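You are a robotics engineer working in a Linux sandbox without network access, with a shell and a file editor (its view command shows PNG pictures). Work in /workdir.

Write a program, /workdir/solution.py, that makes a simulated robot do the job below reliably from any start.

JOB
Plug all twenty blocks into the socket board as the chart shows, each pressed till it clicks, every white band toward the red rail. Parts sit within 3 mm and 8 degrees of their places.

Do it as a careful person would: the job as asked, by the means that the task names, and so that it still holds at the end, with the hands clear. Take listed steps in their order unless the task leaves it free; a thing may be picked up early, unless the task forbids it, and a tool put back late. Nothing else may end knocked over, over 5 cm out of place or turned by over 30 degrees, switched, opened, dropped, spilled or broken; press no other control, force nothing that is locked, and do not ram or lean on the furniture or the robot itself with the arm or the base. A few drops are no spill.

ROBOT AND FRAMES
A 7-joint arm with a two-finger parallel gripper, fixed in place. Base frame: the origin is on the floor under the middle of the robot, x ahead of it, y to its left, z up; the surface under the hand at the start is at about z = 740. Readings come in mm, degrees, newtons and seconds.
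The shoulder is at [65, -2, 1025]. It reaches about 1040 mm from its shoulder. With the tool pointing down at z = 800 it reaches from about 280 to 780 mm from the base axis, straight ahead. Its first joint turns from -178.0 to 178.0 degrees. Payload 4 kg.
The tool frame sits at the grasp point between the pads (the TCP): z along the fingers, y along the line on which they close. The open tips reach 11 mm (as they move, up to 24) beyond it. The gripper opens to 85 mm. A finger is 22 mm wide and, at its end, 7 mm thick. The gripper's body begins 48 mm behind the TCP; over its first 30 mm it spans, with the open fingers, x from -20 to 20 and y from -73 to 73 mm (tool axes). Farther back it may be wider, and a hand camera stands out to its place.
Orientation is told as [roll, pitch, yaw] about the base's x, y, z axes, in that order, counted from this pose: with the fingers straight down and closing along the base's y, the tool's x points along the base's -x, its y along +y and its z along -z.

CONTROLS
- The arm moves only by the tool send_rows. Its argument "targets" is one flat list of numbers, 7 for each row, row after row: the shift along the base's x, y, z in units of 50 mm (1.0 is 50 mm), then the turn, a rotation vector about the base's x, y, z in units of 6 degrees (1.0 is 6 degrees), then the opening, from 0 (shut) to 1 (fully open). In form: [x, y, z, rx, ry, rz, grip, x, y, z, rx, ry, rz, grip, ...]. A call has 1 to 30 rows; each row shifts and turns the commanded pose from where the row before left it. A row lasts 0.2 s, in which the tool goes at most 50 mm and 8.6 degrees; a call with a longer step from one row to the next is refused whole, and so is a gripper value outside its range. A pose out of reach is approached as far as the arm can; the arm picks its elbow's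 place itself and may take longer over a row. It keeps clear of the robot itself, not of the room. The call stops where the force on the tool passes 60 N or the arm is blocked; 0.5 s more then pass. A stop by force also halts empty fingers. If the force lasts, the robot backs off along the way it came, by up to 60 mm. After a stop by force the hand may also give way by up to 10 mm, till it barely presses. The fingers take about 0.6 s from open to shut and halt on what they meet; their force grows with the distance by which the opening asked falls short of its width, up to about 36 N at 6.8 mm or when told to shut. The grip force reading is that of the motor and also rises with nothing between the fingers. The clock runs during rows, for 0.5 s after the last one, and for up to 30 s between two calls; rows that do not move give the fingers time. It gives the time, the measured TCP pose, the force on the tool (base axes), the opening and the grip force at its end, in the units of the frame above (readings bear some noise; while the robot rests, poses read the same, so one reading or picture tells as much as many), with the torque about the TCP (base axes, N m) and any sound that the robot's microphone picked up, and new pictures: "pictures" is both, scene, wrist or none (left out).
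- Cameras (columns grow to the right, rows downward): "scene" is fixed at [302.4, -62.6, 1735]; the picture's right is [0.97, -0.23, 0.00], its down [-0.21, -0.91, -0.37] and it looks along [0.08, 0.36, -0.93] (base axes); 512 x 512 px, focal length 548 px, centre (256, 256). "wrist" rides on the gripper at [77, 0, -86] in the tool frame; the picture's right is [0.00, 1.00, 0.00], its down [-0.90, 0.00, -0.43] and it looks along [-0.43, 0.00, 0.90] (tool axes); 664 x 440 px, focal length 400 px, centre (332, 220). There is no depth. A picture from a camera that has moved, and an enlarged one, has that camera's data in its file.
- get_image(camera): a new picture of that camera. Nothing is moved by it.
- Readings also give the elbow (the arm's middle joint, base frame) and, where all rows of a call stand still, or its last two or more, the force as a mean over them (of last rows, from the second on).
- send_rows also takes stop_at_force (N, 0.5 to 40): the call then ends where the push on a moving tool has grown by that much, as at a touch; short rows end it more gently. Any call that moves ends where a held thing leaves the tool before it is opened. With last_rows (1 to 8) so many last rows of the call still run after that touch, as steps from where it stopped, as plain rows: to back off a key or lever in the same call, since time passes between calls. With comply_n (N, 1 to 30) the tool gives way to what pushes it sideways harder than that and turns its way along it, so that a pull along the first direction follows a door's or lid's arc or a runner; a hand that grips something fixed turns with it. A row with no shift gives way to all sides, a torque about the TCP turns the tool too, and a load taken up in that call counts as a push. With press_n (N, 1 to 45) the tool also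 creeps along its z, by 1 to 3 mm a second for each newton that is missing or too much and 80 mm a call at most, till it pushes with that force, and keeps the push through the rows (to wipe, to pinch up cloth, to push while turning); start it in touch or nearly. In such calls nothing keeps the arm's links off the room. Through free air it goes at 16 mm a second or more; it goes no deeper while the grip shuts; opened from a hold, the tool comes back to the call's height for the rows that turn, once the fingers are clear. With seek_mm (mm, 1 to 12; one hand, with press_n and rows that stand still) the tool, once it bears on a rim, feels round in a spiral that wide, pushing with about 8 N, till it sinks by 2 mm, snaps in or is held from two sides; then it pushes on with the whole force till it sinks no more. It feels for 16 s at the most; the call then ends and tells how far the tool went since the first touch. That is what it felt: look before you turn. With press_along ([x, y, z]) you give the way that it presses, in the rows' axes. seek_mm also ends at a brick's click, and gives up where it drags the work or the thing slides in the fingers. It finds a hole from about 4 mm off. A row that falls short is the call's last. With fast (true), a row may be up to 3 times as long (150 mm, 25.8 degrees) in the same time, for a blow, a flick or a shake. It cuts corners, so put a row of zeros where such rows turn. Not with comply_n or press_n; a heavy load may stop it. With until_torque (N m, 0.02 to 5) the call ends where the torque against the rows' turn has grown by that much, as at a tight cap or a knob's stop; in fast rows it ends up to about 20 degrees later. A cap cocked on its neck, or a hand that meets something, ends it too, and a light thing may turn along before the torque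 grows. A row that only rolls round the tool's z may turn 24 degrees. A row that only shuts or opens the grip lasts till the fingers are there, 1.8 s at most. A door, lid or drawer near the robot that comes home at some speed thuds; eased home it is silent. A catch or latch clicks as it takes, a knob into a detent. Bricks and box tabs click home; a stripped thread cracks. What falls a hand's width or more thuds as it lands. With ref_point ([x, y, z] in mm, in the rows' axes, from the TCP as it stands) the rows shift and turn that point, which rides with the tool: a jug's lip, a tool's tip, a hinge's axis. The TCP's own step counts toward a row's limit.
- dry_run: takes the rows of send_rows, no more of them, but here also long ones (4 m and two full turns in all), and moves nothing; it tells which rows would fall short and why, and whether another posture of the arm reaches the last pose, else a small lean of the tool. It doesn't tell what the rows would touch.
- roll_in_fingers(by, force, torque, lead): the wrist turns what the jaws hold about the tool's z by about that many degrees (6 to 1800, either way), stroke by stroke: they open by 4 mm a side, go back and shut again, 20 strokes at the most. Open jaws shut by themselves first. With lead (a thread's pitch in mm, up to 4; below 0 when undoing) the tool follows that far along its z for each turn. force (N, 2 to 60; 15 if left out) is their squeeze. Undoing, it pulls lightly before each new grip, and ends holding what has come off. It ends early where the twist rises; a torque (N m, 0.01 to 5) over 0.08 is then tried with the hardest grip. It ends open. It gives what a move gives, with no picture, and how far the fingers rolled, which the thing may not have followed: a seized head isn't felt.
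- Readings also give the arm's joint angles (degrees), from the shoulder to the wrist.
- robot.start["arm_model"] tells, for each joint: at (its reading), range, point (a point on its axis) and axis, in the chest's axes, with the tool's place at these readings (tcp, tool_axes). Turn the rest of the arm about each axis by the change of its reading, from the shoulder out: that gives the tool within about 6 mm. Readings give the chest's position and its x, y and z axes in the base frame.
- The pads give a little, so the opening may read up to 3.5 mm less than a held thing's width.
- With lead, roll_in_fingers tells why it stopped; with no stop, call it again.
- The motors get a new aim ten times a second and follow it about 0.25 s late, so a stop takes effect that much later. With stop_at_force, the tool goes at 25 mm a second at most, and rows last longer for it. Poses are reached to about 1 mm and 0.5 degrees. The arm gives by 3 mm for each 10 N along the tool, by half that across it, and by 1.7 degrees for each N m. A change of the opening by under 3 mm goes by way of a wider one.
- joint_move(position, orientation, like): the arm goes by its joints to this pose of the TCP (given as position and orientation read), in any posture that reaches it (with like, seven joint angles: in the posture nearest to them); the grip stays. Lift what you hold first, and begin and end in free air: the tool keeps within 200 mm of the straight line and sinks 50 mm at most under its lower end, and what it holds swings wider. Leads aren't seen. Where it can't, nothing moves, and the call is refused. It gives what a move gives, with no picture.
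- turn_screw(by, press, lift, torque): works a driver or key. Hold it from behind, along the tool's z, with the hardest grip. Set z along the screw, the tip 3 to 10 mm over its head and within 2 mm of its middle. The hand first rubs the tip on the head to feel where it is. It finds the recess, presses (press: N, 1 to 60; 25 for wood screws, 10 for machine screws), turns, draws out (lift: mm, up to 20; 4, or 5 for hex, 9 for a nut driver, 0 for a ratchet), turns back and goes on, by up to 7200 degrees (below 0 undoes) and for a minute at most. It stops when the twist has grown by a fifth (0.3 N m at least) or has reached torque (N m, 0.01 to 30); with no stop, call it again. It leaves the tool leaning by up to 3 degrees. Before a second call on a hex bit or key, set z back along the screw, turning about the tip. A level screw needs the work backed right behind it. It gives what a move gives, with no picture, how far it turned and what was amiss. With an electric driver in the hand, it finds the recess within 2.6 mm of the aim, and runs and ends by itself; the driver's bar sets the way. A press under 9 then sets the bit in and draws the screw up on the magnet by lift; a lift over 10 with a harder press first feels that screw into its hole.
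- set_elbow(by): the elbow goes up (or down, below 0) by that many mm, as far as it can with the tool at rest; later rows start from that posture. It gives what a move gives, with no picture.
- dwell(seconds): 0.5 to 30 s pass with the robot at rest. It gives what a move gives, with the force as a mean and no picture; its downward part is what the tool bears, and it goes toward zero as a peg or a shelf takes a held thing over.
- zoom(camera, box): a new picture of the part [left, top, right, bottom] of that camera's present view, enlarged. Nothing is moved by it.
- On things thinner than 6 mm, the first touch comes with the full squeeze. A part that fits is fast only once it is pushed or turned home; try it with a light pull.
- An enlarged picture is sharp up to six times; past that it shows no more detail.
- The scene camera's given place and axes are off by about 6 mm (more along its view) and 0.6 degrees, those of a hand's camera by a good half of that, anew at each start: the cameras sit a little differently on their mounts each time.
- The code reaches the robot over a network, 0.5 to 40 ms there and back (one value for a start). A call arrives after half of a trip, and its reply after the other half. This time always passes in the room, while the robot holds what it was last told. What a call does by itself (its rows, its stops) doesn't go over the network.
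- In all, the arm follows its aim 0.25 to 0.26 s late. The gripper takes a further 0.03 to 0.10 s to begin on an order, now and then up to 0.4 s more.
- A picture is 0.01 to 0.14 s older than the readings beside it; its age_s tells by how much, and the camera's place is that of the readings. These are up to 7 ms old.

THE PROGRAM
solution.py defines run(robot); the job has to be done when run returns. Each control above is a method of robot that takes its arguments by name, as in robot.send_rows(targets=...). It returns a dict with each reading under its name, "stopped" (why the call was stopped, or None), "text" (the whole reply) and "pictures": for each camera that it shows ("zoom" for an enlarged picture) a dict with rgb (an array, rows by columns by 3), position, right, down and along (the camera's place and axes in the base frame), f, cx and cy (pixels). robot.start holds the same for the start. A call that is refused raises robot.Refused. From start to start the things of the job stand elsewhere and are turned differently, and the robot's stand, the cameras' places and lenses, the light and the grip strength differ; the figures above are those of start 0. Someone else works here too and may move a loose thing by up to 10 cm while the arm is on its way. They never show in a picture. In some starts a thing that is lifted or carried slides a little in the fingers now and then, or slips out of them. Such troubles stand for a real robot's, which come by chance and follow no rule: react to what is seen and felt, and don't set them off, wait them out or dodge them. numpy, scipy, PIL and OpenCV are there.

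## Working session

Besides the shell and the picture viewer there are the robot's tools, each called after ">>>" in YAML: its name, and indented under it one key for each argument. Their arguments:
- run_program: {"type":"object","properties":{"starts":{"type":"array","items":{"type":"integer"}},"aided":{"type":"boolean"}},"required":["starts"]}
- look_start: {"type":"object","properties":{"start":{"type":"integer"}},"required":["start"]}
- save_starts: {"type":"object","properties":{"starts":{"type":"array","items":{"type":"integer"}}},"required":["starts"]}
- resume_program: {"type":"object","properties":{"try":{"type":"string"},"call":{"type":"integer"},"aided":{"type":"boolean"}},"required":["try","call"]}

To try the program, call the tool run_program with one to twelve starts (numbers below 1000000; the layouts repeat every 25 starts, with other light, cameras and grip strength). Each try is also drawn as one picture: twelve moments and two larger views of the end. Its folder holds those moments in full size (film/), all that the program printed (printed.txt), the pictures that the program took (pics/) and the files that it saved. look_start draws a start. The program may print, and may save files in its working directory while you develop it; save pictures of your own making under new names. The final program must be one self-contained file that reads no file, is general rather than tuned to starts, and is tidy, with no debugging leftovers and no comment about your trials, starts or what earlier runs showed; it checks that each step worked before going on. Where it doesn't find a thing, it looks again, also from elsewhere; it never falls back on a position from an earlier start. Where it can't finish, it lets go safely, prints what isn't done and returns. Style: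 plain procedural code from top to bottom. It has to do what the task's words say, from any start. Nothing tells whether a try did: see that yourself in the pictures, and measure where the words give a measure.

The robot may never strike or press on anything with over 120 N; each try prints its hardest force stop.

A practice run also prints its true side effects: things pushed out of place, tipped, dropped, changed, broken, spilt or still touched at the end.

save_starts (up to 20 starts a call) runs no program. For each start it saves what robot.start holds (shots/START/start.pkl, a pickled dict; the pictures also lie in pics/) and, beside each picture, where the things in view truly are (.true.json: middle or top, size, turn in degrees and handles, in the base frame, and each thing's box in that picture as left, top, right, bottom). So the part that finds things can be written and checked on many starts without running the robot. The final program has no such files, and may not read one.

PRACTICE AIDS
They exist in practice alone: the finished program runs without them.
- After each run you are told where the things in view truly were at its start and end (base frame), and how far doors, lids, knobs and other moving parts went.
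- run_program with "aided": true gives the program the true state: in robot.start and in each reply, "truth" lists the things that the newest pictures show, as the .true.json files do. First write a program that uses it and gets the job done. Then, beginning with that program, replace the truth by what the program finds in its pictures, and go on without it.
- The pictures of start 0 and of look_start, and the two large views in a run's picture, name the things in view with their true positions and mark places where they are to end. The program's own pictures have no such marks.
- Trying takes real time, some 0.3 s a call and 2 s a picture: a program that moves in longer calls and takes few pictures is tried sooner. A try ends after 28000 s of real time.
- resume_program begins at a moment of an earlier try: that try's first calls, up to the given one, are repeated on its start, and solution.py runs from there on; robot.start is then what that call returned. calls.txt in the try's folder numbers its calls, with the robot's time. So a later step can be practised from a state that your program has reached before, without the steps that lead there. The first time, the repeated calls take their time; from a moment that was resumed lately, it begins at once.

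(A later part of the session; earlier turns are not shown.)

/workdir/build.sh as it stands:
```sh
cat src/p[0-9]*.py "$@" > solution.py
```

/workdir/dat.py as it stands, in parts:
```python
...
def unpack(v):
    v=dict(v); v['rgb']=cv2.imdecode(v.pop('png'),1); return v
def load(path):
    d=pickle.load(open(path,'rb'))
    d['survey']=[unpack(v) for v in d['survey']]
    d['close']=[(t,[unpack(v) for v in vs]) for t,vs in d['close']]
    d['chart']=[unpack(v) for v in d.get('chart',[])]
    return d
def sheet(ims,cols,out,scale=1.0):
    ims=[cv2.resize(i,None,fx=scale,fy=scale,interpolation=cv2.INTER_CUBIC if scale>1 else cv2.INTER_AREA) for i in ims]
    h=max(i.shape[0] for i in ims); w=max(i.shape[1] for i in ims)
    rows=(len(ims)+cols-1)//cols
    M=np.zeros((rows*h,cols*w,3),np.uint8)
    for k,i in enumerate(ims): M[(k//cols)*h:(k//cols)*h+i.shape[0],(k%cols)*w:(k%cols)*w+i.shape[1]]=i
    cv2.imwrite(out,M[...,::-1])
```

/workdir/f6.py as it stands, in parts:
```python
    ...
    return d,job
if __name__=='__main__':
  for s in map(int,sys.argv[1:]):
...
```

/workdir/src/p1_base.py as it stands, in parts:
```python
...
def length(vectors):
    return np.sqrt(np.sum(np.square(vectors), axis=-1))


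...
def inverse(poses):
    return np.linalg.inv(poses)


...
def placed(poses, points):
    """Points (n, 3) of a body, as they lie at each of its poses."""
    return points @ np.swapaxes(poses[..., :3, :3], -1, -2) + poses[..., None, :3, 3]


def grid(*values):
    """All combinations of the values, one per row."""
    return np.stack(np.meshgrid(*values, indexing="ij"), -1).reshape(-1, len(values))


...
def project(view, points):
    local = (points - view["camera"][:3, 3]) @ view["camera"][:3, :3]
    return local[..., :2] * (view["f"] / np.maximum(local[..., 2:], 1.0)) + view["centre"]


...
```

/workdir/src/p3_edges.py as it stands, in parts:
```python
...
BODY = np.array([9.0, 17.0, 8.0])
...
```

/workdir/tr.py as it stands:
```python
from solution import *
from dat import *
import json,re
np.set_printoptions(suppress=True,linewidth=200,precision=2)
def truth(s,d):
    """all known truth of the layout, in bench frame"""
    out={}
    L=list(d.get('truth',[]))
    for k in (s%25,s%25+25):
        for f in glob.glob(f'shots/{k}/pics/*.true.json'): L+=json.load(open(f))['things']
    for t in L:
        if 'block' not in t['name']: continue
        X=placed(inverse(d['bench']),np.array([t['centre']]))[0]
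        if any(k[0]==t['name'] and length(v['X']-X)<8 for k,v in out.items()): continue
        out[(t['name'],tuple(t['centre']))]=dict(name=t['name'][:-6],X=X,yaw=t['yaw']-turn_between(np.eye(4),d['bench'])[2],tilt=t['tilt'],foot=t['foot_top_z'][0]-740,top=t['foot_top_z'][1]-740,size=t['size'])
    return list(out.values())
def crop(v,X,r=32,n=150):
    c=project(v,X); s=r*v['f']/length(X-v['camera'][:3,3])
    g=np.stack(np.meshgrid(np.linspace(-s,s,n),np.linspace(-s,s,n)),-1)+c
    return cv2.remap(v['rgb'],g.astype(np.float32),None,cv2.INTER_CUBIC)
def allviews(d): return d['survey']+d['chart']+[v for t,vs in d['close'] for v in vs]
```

>>> run_program:
  starts: [0]

```text
start 0: the program ran to its end; ended at 1037 s after 575 calls; force stops 0; side effects: none; picture: runs/012_start0/film.png
truly, at the start (base frame, mm): toggle block middle [650.0, 241.0, 763.0], turned -86.0 degrees; resistor block middle [625.0, 169.0, 758.0], turned -42.0 degrees; diode block middle [351.0, 457.0, 758.0], turned 138.0 degrees; red lamp block middle [322.0, 103.0, 749.0], turned 24.0 degrees; push button block middle [384.0, 158.0, 759.0], turned -158.0 degrees; link block middle [582.0, 12.0, 757.0], turned -19.0 degrees; power resistor block middle [90.0, 319.0, 749.0], turned 131.0 degrees; green lamp block middle [588.0, 369.0, 761.0], turned 19.0 degrees; toggle block middle [277.0, 584.0, 763.0], turned 44.0 degrees; dimmer block middle [425.0, 529.0, 762.0], turned 34.0 degrees; resistor block middle [565.0, 161.0, 758.0], turned 52.0 degrees; yellow lamp block middle [101.0, 371.0, 761.0], turned 127.0 degrees; push button block middle [589.0, 117.0, 759.0], turned -62.0 degrees; diode block middle [303.0, 184.0, 758.0], turned 151.0 degrees;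 link block middle [230.0, 247.0, 757.0], turned -155.0 degrees; buzzer block middle [158.0, 450.0, 760.0], turned 129.0 degrees
truly, at the end (base frame, mm): toggle block middle [390.0, 445.0, 768.0], turned 135.0 degrees; resistor block middle [354.0, 409.0, 763.0], turned 135.0 degrees; diode block middle [443.0, 320.0, 763.0], turned -45.0 degrees; red lamp block middle [284.0, 339.0, 766.0], turned -44.0 degrees; push button block middle [419.0, 415.0, 764.0], turned -46.0 degrees; link block middle [408.0, 285.0, 763.0], turned 135.0 degrees; power resistor block middle [349.0, 344.0, 765.0], turned -45.0 degrees; green lamp block middle [313.0, 309.0, 766.0], turned -45.0 degrees; toggle block middle [449.0, 385.0, 768.0], turned 136.0 degrees; dimmer block middle [414.0, 350.0, 767.0], turned -46.0 degrees; resistor block middle [378.0, 315.0, 763.0], turned 135.0 degrees; yellow lamp block middle [343.0, 279.0, 766.0], turned -45.0 degrees; push button block middle [479.0, 356.0, 764.0], turned -45.0 degrees; diode block middle [319.0, 374.0, 763.0], turned -45.0 degrees; link block middle [384.0, 380.0, 763.0], turned -45.0 degrees; buzzer block middle [373.0, 250.0, 765.0], turned -45.0 degrees
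```

```bash
cd /workdir/runs/012_start0; cat printed.txt | head; head -150 log.txt | cut -c1-220; grep -E "MOVE|FAILED|CHECK|SEEK|BLOCKED|REFUSED" log.txt | cut -c1-200
```

```text
bench [395.7 331.8 740. ] t0 y-45 robot [ -45.2 -514.4] views 29 racks ['[-178.3  -19.3   -0. ] t0 y-0', '[177.9 -19.3   0. ] t0 y0'] ['chart', 'solar kit'] wanted True 67 111.3 54
  find 32 views [-380. -250.] [480. 330.] 20 missing 16 s
      power resistor [-204.4 -224.1    8.8] t88 y32 S2.44 s0.68 p0.99
      light sensor [277.3 -84.4  23.2] t2 y-35 S2.38 s0.76 p0.89
      diode [-120.    56.7   23.6] t1 y-177 S2.36 s0.75 p0.76
      yellow lamp [-236.  -181.6   23.1] t2 y172 S2.33 s0.66 p0.94
      red lamp [ 108.4 -216.7    8.9] t89 y72 S2.30 s0.60 p0.89
      green lamp [109.9 161.8  22.9] t0 y64 S2.29 s0.63 p0.96
      bulb [-65.8 179.1  22.9] t2 y-109 S2.23 s0.72 p0.90
      resistor [276.9  46.4  23. ] t1 y3 S2.23 s0.70 p0.86
      diode [  39.3 -170.8   22.7] t1 y-164 S2.21 s0.67 p0.81
      resistor [240.3  -1.9  22.9] t1 y-83 S2.18 s0.72 p0.78
      dimmer [-118.8  159.3   22.6] t1 y78 S2.15 s0.66 p0.77
      power resistor [-254.5   22.9   23.8] t2 y27 S2.14 s0.61 p0.93
      buzzer [-251.2  -85.    23.2] t2 y174 S2.06 s0.70 p0.76
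      link [ -57.5 -178.2   22.8] t1 y-109 S2.01 s0.68 p0.70
      link [357.8 -95.5  23.1] t0 y-153 S1.91 s0.70 p0.55
      push button [ 115.  -132.    23.4] t1 y-113 S1.89 s0.66 p0.62
      capacitor [-263.6  180.9   22.4] t0 y-117 S1.86 s0.59 p0.66
      toggle [244.  114.7  22.2] t2 y139 S1.77 s0.56 p0.56
      push button [288.4 -16.2  23.2] t1 y164 S1.75 s0.60 p0.67
      toggle [-262.1   94.1   22.6] t3 y88 S1.59 s0.63 p0.34
      joints [121.  15.   0. 132.  31.  35. -74.] [ 25.2  48.2  14.9  47.2 -12.6  60.5   4.3] 798.2
      joints [121.   8.   0. 127.  24.  46. -65.] [ 87.1   3.  -19.1 131.   27.1  43.1 -58.9] 84.3
      joints [106.  -4.   0. 125.  21.  54. -51.] [ 86.7   1.8 -19.1 130.   25.7  44.6 -56.9] 46.8
    travel FAILED [-263.7 -313.2  132.4] t163 y-64 calls 2 109.5 [ 86.7   1.8 -19.1 130.   25.7  44.6 -56.9]
      joints [108.  23.   0. 126.  16.  36. -48.] [ 87.8   7.8 -19.8 129.6  26.7  42.6 -58.8] 90.6
  find 9 views [-229.4 -249.1] [-179.4 -199.1] 1 missing 1 s
      power resistor [-204.5 -223.9    8.8] t89 y-149 S2.60 s0.71 p1.05
  find 9 views [  83.4 -241.7] [ 133.4 -191.7] 1 missing 1 s
      red lamp [ 108.7 -216.6    9. ] t90 y72 S2.40 s0.66 p0.91
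  find 10 views [-287.1   69.1] [-237.1  119.1] 1 missing 1 s
      toggle [-262.1   94.2   22.5] t1 y-91 S1.60 s0.70 p0.26
MOVE 1 red lamp [ 108.7 -216.6    9. ] t90 y72 c2.2/13.5 w34/47 tw0 8>8 cell None call 94 t 177.6 real 107 cpu 36
      open 47.0 46.9 [-0.   0.1  0. ]
    refit red lamp 1 [45] [-0.  -0.3 -0.   0.6 -0.3 -0. ] s0.72 p0.82 e0.88
      feel 42.5 -> [-1.4 -2.1  0.8 -0.2 -0.  -0.3] [ 0.7  0.3 -0.3] True
      feel 2.7 -> [ 0.6  0.4  0.3  0.4 -0.1  0. ] [-0.8  0.4  0.1] True
      feel 18.3 -> [-0.6 -0.5 -0.   0.1  0.3  0. ] [-0.1 -0.4  0.6] True
      open 0.0 34.1 [ 0.5  0.9 -0.5]
    seen 46 [-0.2 -0.2  0.3  1.5  3.  -0.5] [0.8] re [-0.2 -0.3  0. ]
      feel 46.9 -> [ 1.2 -0.1 -0.2  0.1 -0.   0.2] [ 0.  -0.8  0.1] True
    seen 47 [ 0.7 -0.1  1.   0.  -2.   0.8] [0.72] re [-0.1 -0.6 -0.2]
      feel 1.6 -> [-0.6  0.3  0.4 -0.3 -0.2 -0.1] [-0.6 -0.4  0. ] True
      feel 0.8 -> [-0.1 -0.7 -0.6  0.1  0.  -0.1] [-0.1  0.4 -0.4] True
      feel 0.9 -> [ 0.7 -0.1 -0.7  0.1  0.  -0.1] [-0.9  0.9  0.1] True
      feel 1.0 -> [-0.9 -0.3  0.6  0.   0.   0.4] [-0.2 -0.8 -0.7] True
      feel 1.1 -> [ 0.1  0.4  0.6  0.   0.  -0.2] [-0.5 -0.4 -1.1] True
      ! 111 [] stopped in row 5: the force on the tool changed by as much as was asked; the commanded pose now lies on the row's line, as far along as the tool got [-0.4 -0.6 -0.3] 34.1
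      feel 7.6 -> [-0.1  0.5  3.9  0.   0.  -0.1] [-0.4 -0.6 -0.3] False
  set_down None [-178.3  -19.3   26. ] t90 y180 done [-0.1  0.5  0.9  0.   0.  -0.1] [-0.4 -0.6 -0.3]
      open 42.0 42.2 [ 0.1 -0.6  0.1]
MOVE 2 red lamp [-178.3  -19.3   26. ] t90 y180 c5.1/6.1 w34/47 tw0 60>30 cell 3 call 113 t 215.1 real 123 cpu 37
      open 47.0 46.7 [ 1.2 -0.5  0.2]
    refit red lamp 1 [48] [-0.1  0.3 -0.   0.  -0.5  0.7] s0.82 p1.04 e0.85
      feel 28.8 -> [ 0.7  1.2  0.2  0.1  0.3 -0.5] [ 0.  -0.8  1. ] True
      feel 1.4 -> [ 0.7 -0.2  0.3 -0.1 -0.3  0.3] [-0.4  0.2 -0.7] True
      feel 18.3 -> [ 0.3  0.2 -0.7  0.2 -0.  -0. ] [-0.8  0.6  0.3] True
      open 0.0 33.9 [0.8 0.2 0.4]
    seen 49 [-0.   0.1  0.6  0.9 -0.9  0.3] [0.72] re [-0.3 -0.5 -0. ]
      joints [ 33.  27.   0. 108. -34.  58. -56.] [ 28.9  53.6  -3.5 101.8 -62.2  65.8 153.2] 179.6
      joints [ 33.  33.   0. 111. -38.  50. -49.] [ 29.5  46.9  -2.6 101.8 -60.6  69.5 147.1] 179.6
      joints [ 33.  33.   0. 111. -38.  50. -49.] [ 29.2  40.5  -3.1 101.  -58.6  73.  140.5] 179.5
    travel FAILED [-69.3 -74.5 112.9] t151 y-179 calls 2 179.5 [ 29.2  40.5  -3.1 101.  -58.6  73.  140.5]
      joints [ 33.  33.   0. 111. -38.  50. -49.] [ 28.9  36.8  -3.5  99.6 -57.5  75.6 136. ] 179.6
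      joints [ 33.  27.   0. 108. -34.  58. -56.] [ 28.9  36.8  -3.5  99.6 -57.5  75.6 136. ] 179.6
      joints [ 33.  33.   0. 111. -38.  50. -49.] [ 29.7  31.9  -2.4  96.2 -56.7  80.6 129.1] 206.7
    travel FAILED [-69.3 -74.5 112.9] t151 y-179 calls 1 206.7 [ 29.7  31.9  -2.4  96.2 -56.7  80.6 129.1]
      feel 46.4 -> [ 0.1 -0.1  1.  -0.1  0.3  0.1] [ 0.4 -0.4  0.1] True
    seen 50 [-1.   0.   0.8 -0.2 -0.2  0.3] [0.86] re [-0.1 -0.9 -0.3]
      feel 1.7 -> [ 0.1  0.1 -0.6 -0.3 -0.1 -0.1] [-0.3 -0.3  0.2] True
      feel 0.6 -> [-0.6  1.3  0.8  0.4 -0.2 -0.2] [-1.1  0.5 -0.4] True
      feel 1.6 -> [ 0.  -1.1 -0.6 -0.3 -0.2  0.4] [ 0.4 -0.5  0. ] True
      feel 1.3 -> [ 0.4  0.4 -0.2  0.2  0.2 -0.2] [ 0.8 -0.1 -0.5] True
      ! 136 [] stopped in row 6: the force on the tool changed by as much as was asked; the commanded pose now lies on the row's line, as far along as the tool got [-0.5 -0.2 -0.2] 33.9
      feel 21.8 -> [-0.8  0.1 17.2 -0.   0.   0.1] [-0.5 -0.2 -0.2] False
    push  [ 0.4  0.4 18.8  0.2  0.2 -0.2] left 14.2 [-0.5 -0.2 -0.2] 
      feel 1.1 -> [-0.2  0.4  0.2 -0.3 -0.1 -0.1] [-0.6 -0.3 -1. ] True
    seen 51 [-0.1 -0.   0.1 -0.   2.4  0. ] [0.89] re [-0.4 -0.4  0.1]
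      feel 4.2 -> [ 0.  -1.  -1.2  0.3 -0.1 -0.1] [-0.2 -0.2 -0.3] True
      feel 1.5 -> [-0.2  0.4  0.7 -0.2  0.   0.3] [-0.8  0.1 -0.2] True
      feel 0.9 -> [ 0.9 -0.4 -0.5 -0.1 -0.1 -0.2] [ 0.4 -0.8 -0.6] True
      feel 1.1 -> [-0.9  0.1  0.5  0.1  0.1  0.2] [-0.3 -0.3  0.1] True
      feel 1.1 -> [ 1.  -0.2 -1.2  0.   0.1  0.1] [-0.8 -0.1 -0.6] True
      ! 145 [] stopped in row 7: the force on the tool changed by as much as was asked; the commanded pose now lies on the row's line, as far along as the tool got [ 0.4  0.2 -0.4] 33.9
      feel 7.0 -> [-0.1  0.2  2.2  0.   0.   0. ] [ 0.4  0.2 -0.4] False
    push SEEK [ 1.  -0.2 17.8  0.   0.1  0.1] left -0.8 [-0.3  1.6  7.2] 
  set_down None [-152.4 -139.4   25. ] t0 y180 done [ 2.1  3.8 -0.8 -0.1  0.  -0.3] [-0.3  1.6  7.2]
      open 42.0 41.6 [ 0.4 -0.8 -0.8]
MOVE 3 power resistor [-204.5 -223.9    8.8] t89 y-149 c4.8/7.0 w34/47 tw0 29>60 cell 6 call 149 t 280.7 real 156 cpu 38
      open 47.0 47.1 [-0.4  0.1 -0.4]
    refit power resistor 1 [52] [-0.3 -0.3 -0.   0.2  0.   1.2] s0.89 p0.74 e0.65
      feel 45.6 -> [ 0.3  0.6 -0.2  0.1  0.3 -0. ] [-0.4  0.9  0.2] True
      feel 17.8 -> [-0.1 -0.3  0.1  0.3 -0.2  0. ] [1.1 0.7 0.1] True
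      open 0.0 34.2 [-0.7  0.3  0.1]
    seen 53 [-0.1  0.1  0.6  0.6 -1.5 -0.2] [0.86] re [-0.6 -0.5  0.3]
      joints [  7.  66.   0.  65. -45.  96. 142.] [ 54.7  29.6  -1.6 124.2 -37.4  44.5 -37.6] 380.4
      joints [  7.  61.   0.  65. -46.  99. 139.] [ 54.7  29.6  -1.6 124.2 -37.4  44.5 -37.6] 386.0
      joints [  7.  66.   0.  65. -45.  96. 142.] [ 55.9  21.8   0.  121.  -32.7  53.9 -44.9] 382.5
    travel FAILED [104.3  24.7 108.7] t118 y-0 calls 1 382.5 [ 55.9  21.8   0.  121.  -32.7  53.9 -44.9]
      feel 45.3 -> [ 0.4  0.2 -1.1 -0.   0.2 -0.1] [-0.2  0.1  0.8] True
    seen 54 [-0.5 -0.1  0.5  0.2  0.1 -0. ] [0.92] re [-0.2 -0.7 -0.1]
      feel 2.5 -> [-0.3 -0.5  0.  -0.2 -0.5  0.2] [-0.   0.1  0. ] True
      feel 0.6 -> [ 0.5 -0.1  0.4 -0.   0.2 -0.3] [-0.2  0.5  0.3] True
      feel 0.7 -> [0.1 0.8 0.4 0.  0.2 0.3] [-0.1  0.6 -0.2] True
      feel 0.9 -> [ 0.3 -0.4 -0.5  0.   0.2 -0.3] [ 0.4 -0.3 -0.6] True
      feel 0.7 -> [-1.  -0.9 -0.6  0.3 -0.3  0.3] [ 0.4 -0.1 -0.5] True
      feel 21.4 -> [ 1.1  1.2  2.4 -0.4 -0.1 -0.2] [ 2.4 -1.7  2.5] True
    push  [-1.  -0.9 18.4  0.3 -0.3  0.3] left -0.6 [ 2.4 -1.7  2.5] 
      ! 170 ['heard: snap'] None [ 2.2 -5.  21.1] 34.2
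  set_down 6 [-42. -25.  28.] t0 y180 done [ 0.5 -0.2 -1.8  0.1 -0.9 -0. ] [ 2.2 -5.  21.1]
      open 42.0 42.1 [0.1 0.1 0.6]
MOVE 4 link [357.8 -95.5  23.1] t0 y-153 c1.1/1.5 w18/31 tw0 0>0 cell 5 call 174 t 320.9 real 177 cpu 39
      open 31.0 30.8 [ 0.8  0.6 -0.3]
    refit link 1 [55] [-0.1 -0.   0.  -0.1  0.1  0.5] s0.82 p0.33 e0.57
      feel 29.1 -> [ 1.3  0.2  1.2 -0.1 -0.3 -0.4] [-0.1  0.7  0.6] True
      feel 1.8 -> [-0.1  0.4 -0.2 -0.3  0.2  0.2] [0.1 0.  0.4] True
      feel 17.9 -> [-0.   0.4  0.2  0.3  0.1  0.1] [-0.1 -0.3  0. ] True
      open 0.0 18.2 [1.3 0.4 0.6]
    seen 56 [-0.2 -0.2  0.  -0.2  0.2  0.2] [0.76] re [-0.2 -0.3  0.1]
      feel 44.3 -> [-0.2 -0.7  0.2 -0.2  0.4  0. ] [-0.5  0.4 -0.2] True
    seen 57 [ 1.5 -0.1  0.4  0.   0.5  0.1] [0.71] re [-0.3 -0.8 -0.1]
      ! 187 ['heard: snap'] stopped in row 10: the force on the tool changed by as much as was asked; the commanded pose now lies on the row's line, as far along as the tool got [-1.   2.1 -1.8] 18.2
      feel 21.6 -> [-0.   1.   6.3  0.6 -0.3 -0. ] [-1.   2.1 -1.8] False
    push  [-0.   0.1 18.6  0.2  0.4 -0.1] left 3.3 [-1.   2.1 -1.8] heard: snap
  set_down 14 [ 42. -25.  28.] t0 y-0 done [-0.   1.1  3.3  0.8  0.1 -0.1] [-1.   2.1 -1.8]
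      open 26.0 26.2 [-0.3 -0.6  0. ]
MOVE 5 capacitor [-263.6  180.9   22.4] t0 y-117 c1.1/1.5 w18/31 tw0 0>0 cell 18 call 189 t 349.0 real 191 cpu 40
      open 31.0 30.6 [-0.4  1.1  0. ]
    refit capacitor 1 [58] [ 0.   0.1 -0.   0.3  0.1  0.1] s0.82 p0.49 e0.63
      feel 30.7 -> [ 0.4  0.1  0.6  0.1 -0.1 -0.4] [-0.   0.6  0.5] True
      feel 18.6 -> [ 1.1 -0.4 -0.8 -0.1  0.2  0. ] [ 0.4 -0.4 -0.9] True
      feel 1.4 -> [-0.4  0.1  0.  -0.1  0.2  0. ] [-0.4  0.4  0. ] True
      open 0.0 18.0 [-0.7  0.1 -0.3]
      open 31.0 30.9 [ 1.3 -0.2 -1. ]
  TAKE FAILED
  find 4 views [-378.6   65.9] [-148.6  295.9] 1 missing 0 s
      capacitor [-244.2  217.4    8.8] t88 y-117 S2.81 s0.70 p1.18
MOVE 6 capacitor [-244.2  217.4    8.8] t88 y-117 c2.2/13.5 w34/47 tw0 10>8 cell None call 208 t 384.9 real 205 cpu 40
      open 47.0 47.4 [ 0.7  0.6 -0.9]
    refit capacitor 1 [64] [-0.3  0.1 -0.  -0.1  0.2 -0.3] s0.89 p1.07 e0.93
      feel 42.6 -> [-0.6 -0.2  0.5 -0.1 -0.4 -0.2] [-0.4 -0.4  0.3] True
      feel 18.5 -> [ 1.3  0.6  0.  -0.   0.3 -0.2] [ 0.6 -0.5 -0.3] True
      feel 1.4 -> [-0.8  0.2  0.7  0.  -0.   0.1] [ 1.1 -0.6 -0.2] True
      feel 1.1 -> [-0.5 -0.5 -0.3 -0.  -0.1  0.1] [1.2 0.8 0.5] True
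      open 0.0 34.1 [ 0.2  1.1 -1. ]
    seen 65 [-0.6  0.   0.7  0.4  0.5  0.3] [0.82] re [ 0.3 -0.4  0.2]
      feel 46.9 -> [-0.8 -1.4  0.2  0.  -0.1 -0. ] [-0.1  0.3 -1.1] True
    seen 66 [-0.5 -0.   0.7  0.3  2.6 -0. ] [0.93] re [-0.5 -0.3  0. ]
      feel 3.6 -> [ 0.6 -0.3 -0.6 -0.1 -0.2 -0.2] [ 0.4  0.4 -0.2] True
    travel FAILED [-263.7 -313.2  132.4] t163 y-64 calls 2 109.5 [ 86.7   1.8 -19.1 130.   25.7  44.6 -56.9]
MOVE 1 red lamp [ 108.7 -216.6    9. ] t90 y72 c2.2/13.5 w34/47 tw0 8>8 cell None call 94 t 177.6 real 107 cpu 36
MOVE 2 red lamp [-178.3  -19.3   26. ] t90 y180 c5.1/6.1 w34/47 tw0 60>30 cell 3 call 113 t 215.1 real 123 cpu 37
    travel FAILED [-69.3 -74.5 112.9] t151 y-179 calls 2 179.5 [ 29.2  40.5  -3.1 101.  -58.6  73.  140.5]
    travel FAILED [-69.3 -74.5 112.9] t151 y-179 calls 1 206.7 [ 29.7  31.9  -2.4  96.2 -56.7  80.6 129.1]
    push SEEK [ 1.  -0.2 17.8  0.   0.1  0.1] left -0.8 [-0.3  1.6  7.2] 
MOVE 3 power resistor [-204.5 -223.9    8.8] t89 y-149 c4.8/7.0 w34/47 tw0 29>60 cell 6 call 149 t 280.7 real 156 cpu 38
    travel FAILED [104.3  24.7 108.7] t118 y-0 calls 1 382.5 [ 55.9  21.8   0.  121.  -32.7  53.9 -44.9]
MOVE 4 link [357.8 -95.5  23.1] t0 y-153 c1.1/1.5 w18/31 tw0 0>0 cell 5 call 174 t 320.9 real 177 cpu 39
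MOVE 5 capacitor [-263.6  180.9   22.4] t0 y-117 c1.1/1.5 w18/31 tw0 0>0 cell 18 call 189 t 349.0 real 191 cpu 40
  TAKE FAILED
MOVE 6 capacitor [-244.2  217.4    8.8] t88 y-117 c2.2/13.5 w34/47 tw0 10>8 cell None call 208 t 384.9 real 205 cpu 40
MOVE 7 capacitor [-178.3  -19.3   26. ] t90 y-0 c5.1/6.1 w34/47 tw0 60>30 cell 18 call 226 t 425.1 real 223 cpu 41
MOVE 8 green lamp [109.9 161.8  22.9] t0 y64 c1.1/1.5 w18/31 tw0 0>0 cell 7 call 248 t 460.1 real 243 cpu 42
MOVE 9 toggle [-261.7   94.1   23.3] t1 y-91 c1.1/1.5 w18/31 tw0 1>0 cell 8 call 269 t 494.2 real 261 cpu 42
MOVE 10 resistor [276.9  46.4  23. ] t1 y3 c1.1/1.5 w18/31 tw0 1>0 cell 1 call 285 t 525.9 real 278 cpu 43
MOVE 11 light sensor [277.3 -84.4  23.2] t2 y-35 c1.1/1.5 w18/31 tw0 2>0 cell 16 call 303 t 561.7 real 295 cpu 44
MOVE 12 bulb [-65.8 179.1  22.9] t2 y-109 c1.1/1.5 w18/31 tw0 2>0 cell 19 call 319 t 585.6 real 308 cpu 44
MOVE 13 diode [  39.3 -170.8   22.7] t1 y-164 c1.2/1.5 w18/31 tw0 1>0 cell 2 call 334 t 617.4 real 323 cpu 45
MOVE 14 power resistor [-254.5   22.9   23.8] t2 y27 c1.2/1.5 w18/31 tw0 2>0 cell 17 call 350 t 653.0 real 340 cpu 45
MOVE 15 resistor [240.3  -1.9  22.9] t1 y-83 c1.2/1.6 w18/31 tw0 1>0 cell 10 call 367 t 677.5 real 354 cpu 46
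MOVE 16 buzzer [-251.2  -85.    23.2] t2 y174 c1.2/1.6 w18/31 tw0 2>0 cell 15 call 385 t 705.0 real 370 cpu 47
MOVE 17 link [ -57.5 -178.2   22.8] t1 y-109 c1.3/1.7 w18/31 tw0 8>8 cell 5 call 404 t 740.6 real 390 cpu 48
MOVE 18 red lamp [-152.4 -139.4   25. ] t0 y180 c1.4/1.7 w18/31 tw0 0>0 cell 3 call 422 t 776.3 real 408 cpu 48
    push SEEK [ 0.3 -0.  18.6 -0.2  0.  -0.3] left -3.8 [0.6 0.8 1.1] heard: snap
MOVE 19 dimmer [-118.8  159.3   22.6] t1 y78 c1.5/1.9 w18/31 tw0 1>0 cell 9 call 446 t 823.5 real 432 cpu 49
MOVE 20 push button [ 115.  -132.    23.4] t1 y-113 c1.5/1.8 w18/31 tw0 1>0 cell 4 call 463 t 852.1 real 450 cpu 50
MOVE 21 yellow lamp [-236.  -181.6   23.1] t2 y172 c1.6/1.9 w18/31 tw0 2>0 cell 11 call 480 t 882.2 real 467 cpu 50
MOVE 22 push button [288.4 -16.2  23.2] t1 y164 c1.1/1.5 w18/31 tw0 1>0 cell 12 call 499 t 917.8 real 489 cpu 51
MOVE 23 toggle [244.  114.7  22.2] t2 y139 c2.2/2.7 w18/31 tw0 2>0 cell 0 call 515 t 940.7 real 504 cpu 52
MOVE 24 diode [-120.    56.7   23.6] t1 y-177 c5.3/5.7 w18/23 tw0 16>15 cell 13 call 530 t 976.7 real 528 cpu 55
CHECK 20 loose []
CHECKED 20 call 561 t 1034.8 real 562 cpu 57
```

View /workdir/runs/012_start0/film.png

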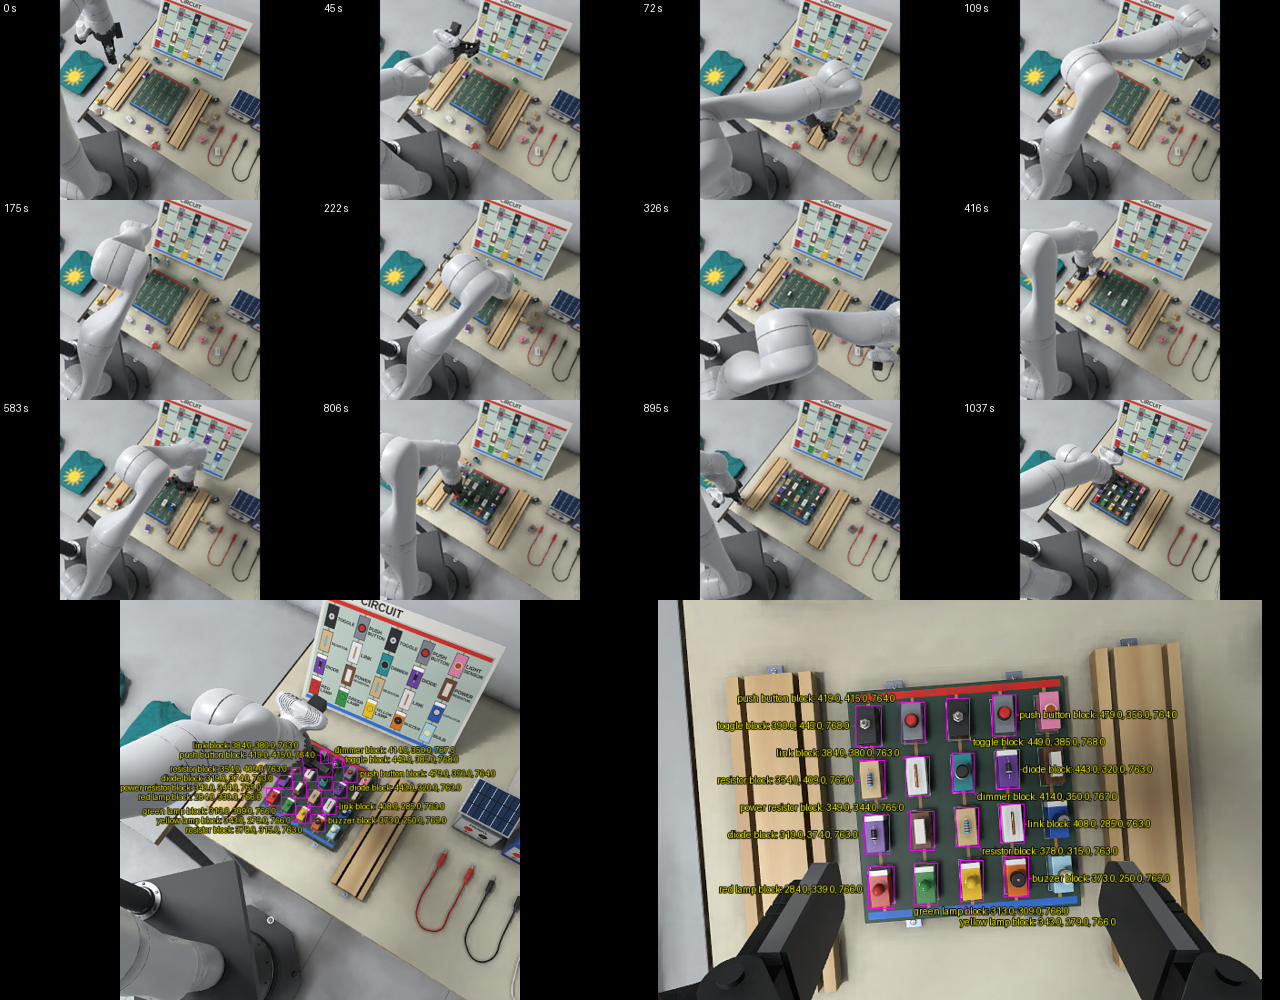

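```bash
cd /workdir/runs/012_start0; grep -E "MOVE|seen|push " log.txt | cut -c1-130 | awk '/MOVE/{printf "\n%s %s %s ",$2,$3,$4; next} {sub(/^ +/,""); sub(/heard: snap/,"SN"); sub(/re \[.*/,""); printf "| %s ",$0}'; echo; tail -25 log.txt | cut -c1-150; sed -n '72,84p;118,130p;192,202p' calls.txt | cut -c1-330
```

```text
| push button [ 115.  -132.    23.4] t1 y-113 S1.89 s0.66 p0.62 | push button [288.4 -16.2  23.2] t1 y164 S1.75 s0.60 p0.67 
1 red lamp | seen 46 [-0.2 -0.2  0.3  1.5  3.  -0.5] [0.8]  | seen 47 [ 0.7 -0.1  1.   0.  -2.   0.8] [0.72]  
2 red lamp | seen 49 [-0.   0.1  0.6  0.9 -0.9  0.3] [0.72]  | seen 50 [-1.   0.   0.8 -0.2 -0.2  0.3] [0.86]  | push  [ 0.4  0.4 18.8  0.2  0.2 -0.2] left 14.2 [-0.5 -0.2 -0.2]  | seen 51 [-0.1 -0.   0.1 -0.   2.4  0. ] [0.89]  | push SEEK [ 1.  -0.2 17.8  0.   0.1  0.1] left -0.8 [-0.3  1.6  7.2]  
3 power resistor | seen 53 [-0.1  0.1  0.6  0.6 -1.5 -0.2] [0.86]  | seen 54 [-0.5 -0.1  0.5  0.2  0.1 -0. ] [0.92]  | push  [-1.  -0.9 18.4  0.3 -0.3  0.3] left -0.6 [ 2.4 -1.7  2.5]  
4 link [357.8 | seen 56 [-0.2 -0.2  0.  -0.2  0.2  0.2] [0.76]  | seen 57 [ 1.5 -0.1  0.4  0.   0.5  0.1] [0.71]  | push  [-0.   0.1 18.6  0.2  0.4 -0.1] left 3.3 [-1.   2.1 -1.8] SN 
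5 capacitor [-263.6 
6 capacitor [-244.2 | seen 65 [-0.6  0.   0.7  0.4  0.5  0.3] [0.82]  | seen 66 [-0.5 -0.   0.7  0.3  2.6 -0. ] [0.93]  
7 capacitor [-178.3 | seen 68 [0.2 0.  0.8 0.6 0.1 0.3] [0.88]  | seen 69 [-0.3 -0.   0.3 -0.6 -1.  -0.2] [0.91]  | push  [ 0.2  0.4 19.2  0.3  0.3 -0.2] left -0.6 [-2.1 -0.2  5.2] SN 
8 green lamp | seen 71 [-0.8 -0.4  0.2 -0.1 -1.3  0. ] [0.75]  | seen 72 [ 0.   0.2 -0.1 -0.1 -0.3 -0.1] [0.74]  | push  [-0.2  0.  19.3  0.3  0.2 -0.1] left -0.6 [-0.2  0.8  1.7] SN 
9 toggle [-261.7 | seen 74 [ 0.3 -0.1  0.9 -0.1 -2.7  0.4] [0.88]  | seen 75 [ 1.4 -0.2  0.6 -0.1  0.6  0.2] [0.72]  | push  [-0.4  0.3 18.8  0.4  0.2 -0.1] left 3.6 [ 1.5  3.3 -0.7] SN 
10 resistor [276.9 | seen 77 [-0.8 -0.   0.4  0.  -0.7  0. ] [0.76]  | seen 78 [-0.5  0.2  0.4  0.  -0.9  0.2] [0.88]  | push  [-0.3 -0.3 18.6 -0.1 -0.2 -0. ] left 0.0 [0.8 1.1 0.6] SN 
11 light sensor | seen 80 [-0.5  0.   0.4  0.2  0.6 -0.1] [0.78]  | seen 81 [ 0.2  0.  -0.1  0.1  0.1 -0.1] [0.87]  | push  [ 0.3 -0.1 18.8 -0.  -0.3  0.2] left 0.2 [ 0.3  0.3 -0.4] SN 
12 bulb [-65.8 | seen 83 [-0.4  0.2  0.2  0.1  0.9 -0.3] [0.79]  | seen 84 [ 0.2 -0.2 -0.1  0.   0.  -0.1] [0.83]  | push  [-0.3 -0.2 19.4 -0.  -0.1  0. ] left -0.4 [ 1.   0.6 -0.3] SN 
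13 diode [ | seen 86 [-0.4 -0.3  0.5 -0.  -2.3 -0.1] [0.79]  | seen 87 [-0.5  0.   0.3  0.1  2.1 -0.4] [0.78]  | push  [ 0.2  0.1 18.8 -0.3  0.1  0.1] left -0.3 [-0.1 -1.  -0.9] SN 
14 power resistor | seen 89 [-0.1 -0.2  0.3 -0.   0.3  0.4] [0.71]  | seen 90 [-0.1 -0.1  0.4 -0.2  0.6  0.2] [0.82]  | push  [-0.2  0.1 19.  -0.4 -0.2  0.2] left 0.1 [-2.5  0.3  4.5] SN 
15 resistor [240.3 | seen 92 [ 0.7  0.3  0.   0.1  1.5 -0.5] [0.78]  | seen 93 [ 1.6 -0.4  1.1 -0.1 -0.2 -0.1] [0.74]  | push  [ 0.6 -0.6 18.4  0.4  0.3  0.5] left 2.4 [-1.8  1.9 -0.6] SN 
16 buzzer [-251.2 | seen 95 [ 0.4  0.2  0.2  0.2  0.8 -0.2] [0.78]  | seen 96 [-0.2  0.1  0.2  0.1 -0.4 -0.1] [0.78]  | push  [ 0.9  0.1 18.   0.1  0.1 -0.3] left 0.2 [-0.6  0.1 -0.7] SN 
17 link [ | seen 98 [ 0.5 -0.1  0.2 -0.3 -2.5  0.4] [0.85]  | seen 99 [ 0.1 -0.1 -0.2 -0.3  1.4  0.1] [0.88]  | push  [-0.8 -0.1 19.9  0.4  0.  -0.1] left 0.1 [-0.5 -0.6  0.8] SN 
18 red lamp | seen 101 [-10.6  -0.2   6.1   2.7   1.1   1. ] [0.52, 0.66, 0.62, 0.51, 0.44, 0.54]  | seen 102 [-0.5 -0.1 -0.7 -0.1 -3.1 -0.2] [0.69]  | push  [ 0.4  0.5 18.  -0.6  0.1 -0. ] left 11.4 [-0.1 -0.4  0.5]  | seen 103 [ 1.8  0.   0.  -0.2  4.1  0.1] [0.84]  | push SEEK [ 0.3 -0.  18.6 -0.2  0.  -0.3] left -3.8 [0.6 0.8 1.1] SN 
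19 dimmer [-118.8 | seen 105 [-0.6  0.2  0.1  0.3  2.6 -0.7] [0.83]  | seen 106 [ 0.2  0.1 -0.2  0.2  0.9 -0.1] [0.85]  | push  [ 0.2  0.3 18.8  0.1  0.3 -0.1] left 0.0 [-0.4  0.4 -0.1] SN 
20 push button | refit push button 1 [107] [-0.  -0.  -0.   0.   0.1  0.5] s0.80 p0.62 e0.54 | seen 108 [-0.2  0.1  0.3  0.  -1.5 -0.2] [0.72]  | seen 109 [ 1.1 -0.1  0.6  0.1  1.9 -0.1] [0.8]  | push  [-0.4  0.4 18.9  0.1  0.1  0.1] left 2.8 [ 0.7 -0.3  0.5] SN 
21 yellow lamp | seen 111 [ 0.5  0.2  0.   0.1 -1.6 -0.3] [0.72]  | seen 112 [-0.1 -0.5  0.1 -0.3 -0.4  0.2] [0.75]  | push  [ 0.6  0.6 18.2 -0.1  0.1 -0. ] left 0.7 [-2.4  3.  -1.9] SN 
22 push button | refit push button 1 [113] [ 0.2  0.2 -0.   0.2 -0.3  0.2] s0.76 p0.70 e0.63 | seen 114 [-0.1 -0.2  0.7 -0.1  0.8  0.3] [0.78]  | seen 115 [ 0.   0.3 -0.1  0.3  0.5 -0.4] [0.83]  | push  [ 0.5 -0.1 19.3 -0.2 -0.3 -0.3] left 0.2 [ 0.3 -0.3  1.1] SN 
23 toggle [244. | seen 117 [ 1.   0.1  0.7 -0.1  1.2 -0.2] [0.85]  | seen 118 [ 0.  -0.1  0.1 -0.1  1.2 -0.1] [0.87]  | push  [ 0.1 -0.1 19.2 -0.1 -0.3 -0.1] left -0.2 [-1.1  0.7  0. ] SN 
24 diode [-120. | seen 120 [-0.5  0.2  0.1  0.2  2.2  0.1] [0.75]  | seen 121 [-0.1 -0.1  0.2  0.1 -0.1 -0.2] [0.73]  | push  [ 0.4  0.3 19.5  0.  -0.  -0.2] left 0.7 [ 0.4 -1.7  0.6] SN | refit push button 4 [125, 122, 124, 123] [-0.  -0.4  0.  -2.   0.2  0.1] s0.63 p0.58 e0.56 
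      ! 550 ['heard: snap'] stopped in row 12: the force on the tool changed by as much as was asked; the commanded pose now lies on the row's line, a
      feel 22.5 -> [ 0.1 -0.3  3.7  0.8 -0.   0. ] [ 0.4 -1.7  0.6] False
    push  [ 0.4  0.3 19.5  0.  -0.  -0.2] left 0.7 [ 0.4 -1.7  0.6] heard: snap
  set_down 13 [42. 25. 28.] t0 y-0 done [ 0.6  0.   0.7  0.8 -0.  -0.2] [ 0.4 -1.7  0.6]
      open 26.0 25.9 [-0.5  0.2 -0.1]
CHECK 20 loose []
    refit power resistor 4 [122, 125, 124, 123] [ 0.3  0.  -0.4  0.9 -2.8 -1.1] s0.59 p0.65 e0.71
    refit link 4 [124, 125, 122, 123] [ 0.1 -0.   0.5 -0.6 -1.4  0.4] s0.72 p0.66 e0.95
    refit capacitor 4 [124, 125, 122, 123] [-0.  -0.  -0.3 -0.9  0.5 -0.2] s0.66 p0.73 e0.69
    refit green lamp 4 [122, 124, 125, 123] [ 0.2  0.3  0.  -0.1 -1.5  0.2] s0.61 p0.61 e0.70
    refit toggle 2 [125, 123] [ 0.1 -0.3 -0.9 -0.4 -0.3 -0.6] s0.70 p0.62 e0.48
    refit resistor 4 [122, 125, 124, 123] [ 0.1 -0.1  0.3 -0.  -0.   0.1] s0.71 p0.58 e0.87
    refit bulb 4 [124, 125, 122, 123] [ 0.1 -0.   0.5 -1.  -2.2  0. ] s0.70 p0.77 e0.74
    refit diode 4 [122, 125, 124, 123] [-0.2  0.2  0.3 -0.9  1.2  0.2] s0.60 p0.56 e0.82
    refit power resistor 4 [124, 125, 122, 123] [-0.1 -0.2 -0.3 -0.6  0.6  0.4] s0.63 p0.98 e0.73
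    refit resistor 4 [124, 122, 125, 123] [ 0.1 -0.   0.4 -0.7 -0.9  0.4] s0.67 p0.55 e0.88
    refit buzzer 4 [124, 125, 122, 123] [-0.3  0.  -0.  -0.8  0.1 -0.3] s0.57 p0.67 e0.73
    refit link 4 [122, 125, 124, 123] [ 0.2 -0.   0.5  0.2  0.2  0.2] s0.70 p0.71 e0.90
    refit red lamp 4 [122, 125, 124, 123] [ 0.   0.2  0.1 -0.1 -0.4  0.7] s0.62 p0.78 e0.79
    refit dimmer 4 [125, 122, 124, 123] [-0.3 -0.1 -0.  -0.7  2.1 -0.3] s0.63 p0.78 e0.77
    refit push button 4 [125, 122, 124, 123] [-0.  -0.4  0.  -2.   0.2  0.1] s0.63 p0.58 e0.56
    refit yellow lamp 4 [124, 122, 125, 123] [-0.   0.2  0.3 -1.  -0.9  0.2] s0.63 p0.73 e0.81
    refit toggle 4 [122, 125, 124, 123] [ 0.6 -0.  -0.3 -1.4 -3.7 -0.1] s0.61 p0.54 e0.48
    refit diode 4 [124, 125, 122, 123] [-0.2 -0.   0.3 -1.6  0.8  0.1] s0.64 p0.66 e0.87
CHECKED 20 call 561 t 1034.8 real 562 cpu 57
72 139.6 s send_rows
73 140.5 s send_rows
74 141.2 s send_rows
75 147.8 s joint_move
76 148.5 s send_rows
77 150.2 s send_rows
78 150.9 s send_rows
79 152.4 s send_rows
80 154.9 s send_rows
81 155.6 s send_rows
82 163.0 s joint_move
83 163.7 s send_rows
84 165.4 s send_rows
118 224.1 s send_rows
119 225.9 s send_rows
120 226.6 s send_rows
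121 228.5 s send_rows
122 229.7 s send_rows
123 231.6 s send_rows
124 232.6 s send_rows
125 233.6 s send_rows
126 234.9 s send_rows
127 236.0 s send_rows
128 237.3 s send_rows
129 244.5 s joint_move
130 247.0 s send_rows
192 358.9 s send_rows
193 360.9 s send_rows
194 362.8 s send_rows
195 363.6 s send_rows
196 364.5 s send_rows
197 366.6 s send_rows
198 367.7 s send_rows
199 369.0 s send_rows
200 370.1 s send_rows
201 376.4 s joint_move
202 377.1 s send_rows
```

```bash
cd /workdir; sh build.sh; cat > h1.py <<'E'
from f6 import *
def big(v,B,kind,n=300,r=30):
    X=B[:3,3]; im=crop(v,X,r,n); c=project(v,X); s=r*v['f']/length(X-v['camera'][:3,3])
    f=lambda P:(((project(v,placed(B,np.array(P,float)))-c)/s+1)*(n-1)/2*16).round().astype(int)
    C=grid(*[(-1,1)]*3); P=f(C*BODY); eye=placed(inverse(B),v['camera'][:3,3][None])[0]
    for p in P: cv2.circle(im,tuple(p),24,(255,0,255),1,cv2.LINE_AA,4)
    for y in (9.5,-9.5): cv2.circle(im,tuple(f([(0,y,-23)])[0]),24,(0,255,0),1,cv2.LINE_AA,4)
    return im
if __name__=='__main__':
    d=sys.argv[1]; ims=[]
    for n in sys.argv[2:]:
        f=glob.glob(f'runs/{d}/h*{int(n):03d}.pkl')[0]; v,kind,a,b=pickle.load(open(f,'rb')); v=unpack(v)
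        im=big(v,a if b is None else b,kind); cv2.putText(im,f"{n} {'None' if b is None else ''}",(2,14),0,.5,(255,255,0)); ims.append(im)
    sheet(ims,4,'v/m.png')
E
python h1.py 012_start0 56 57 58 100 101 102 103 51; ls runs/012_start0/pics | head -5;  ls runs/012_start0/pics | wc -l
```

```text
000_scene.json
000_scene.png
000_wrist.json
000_wrist.png
001_wrist.json
254
```

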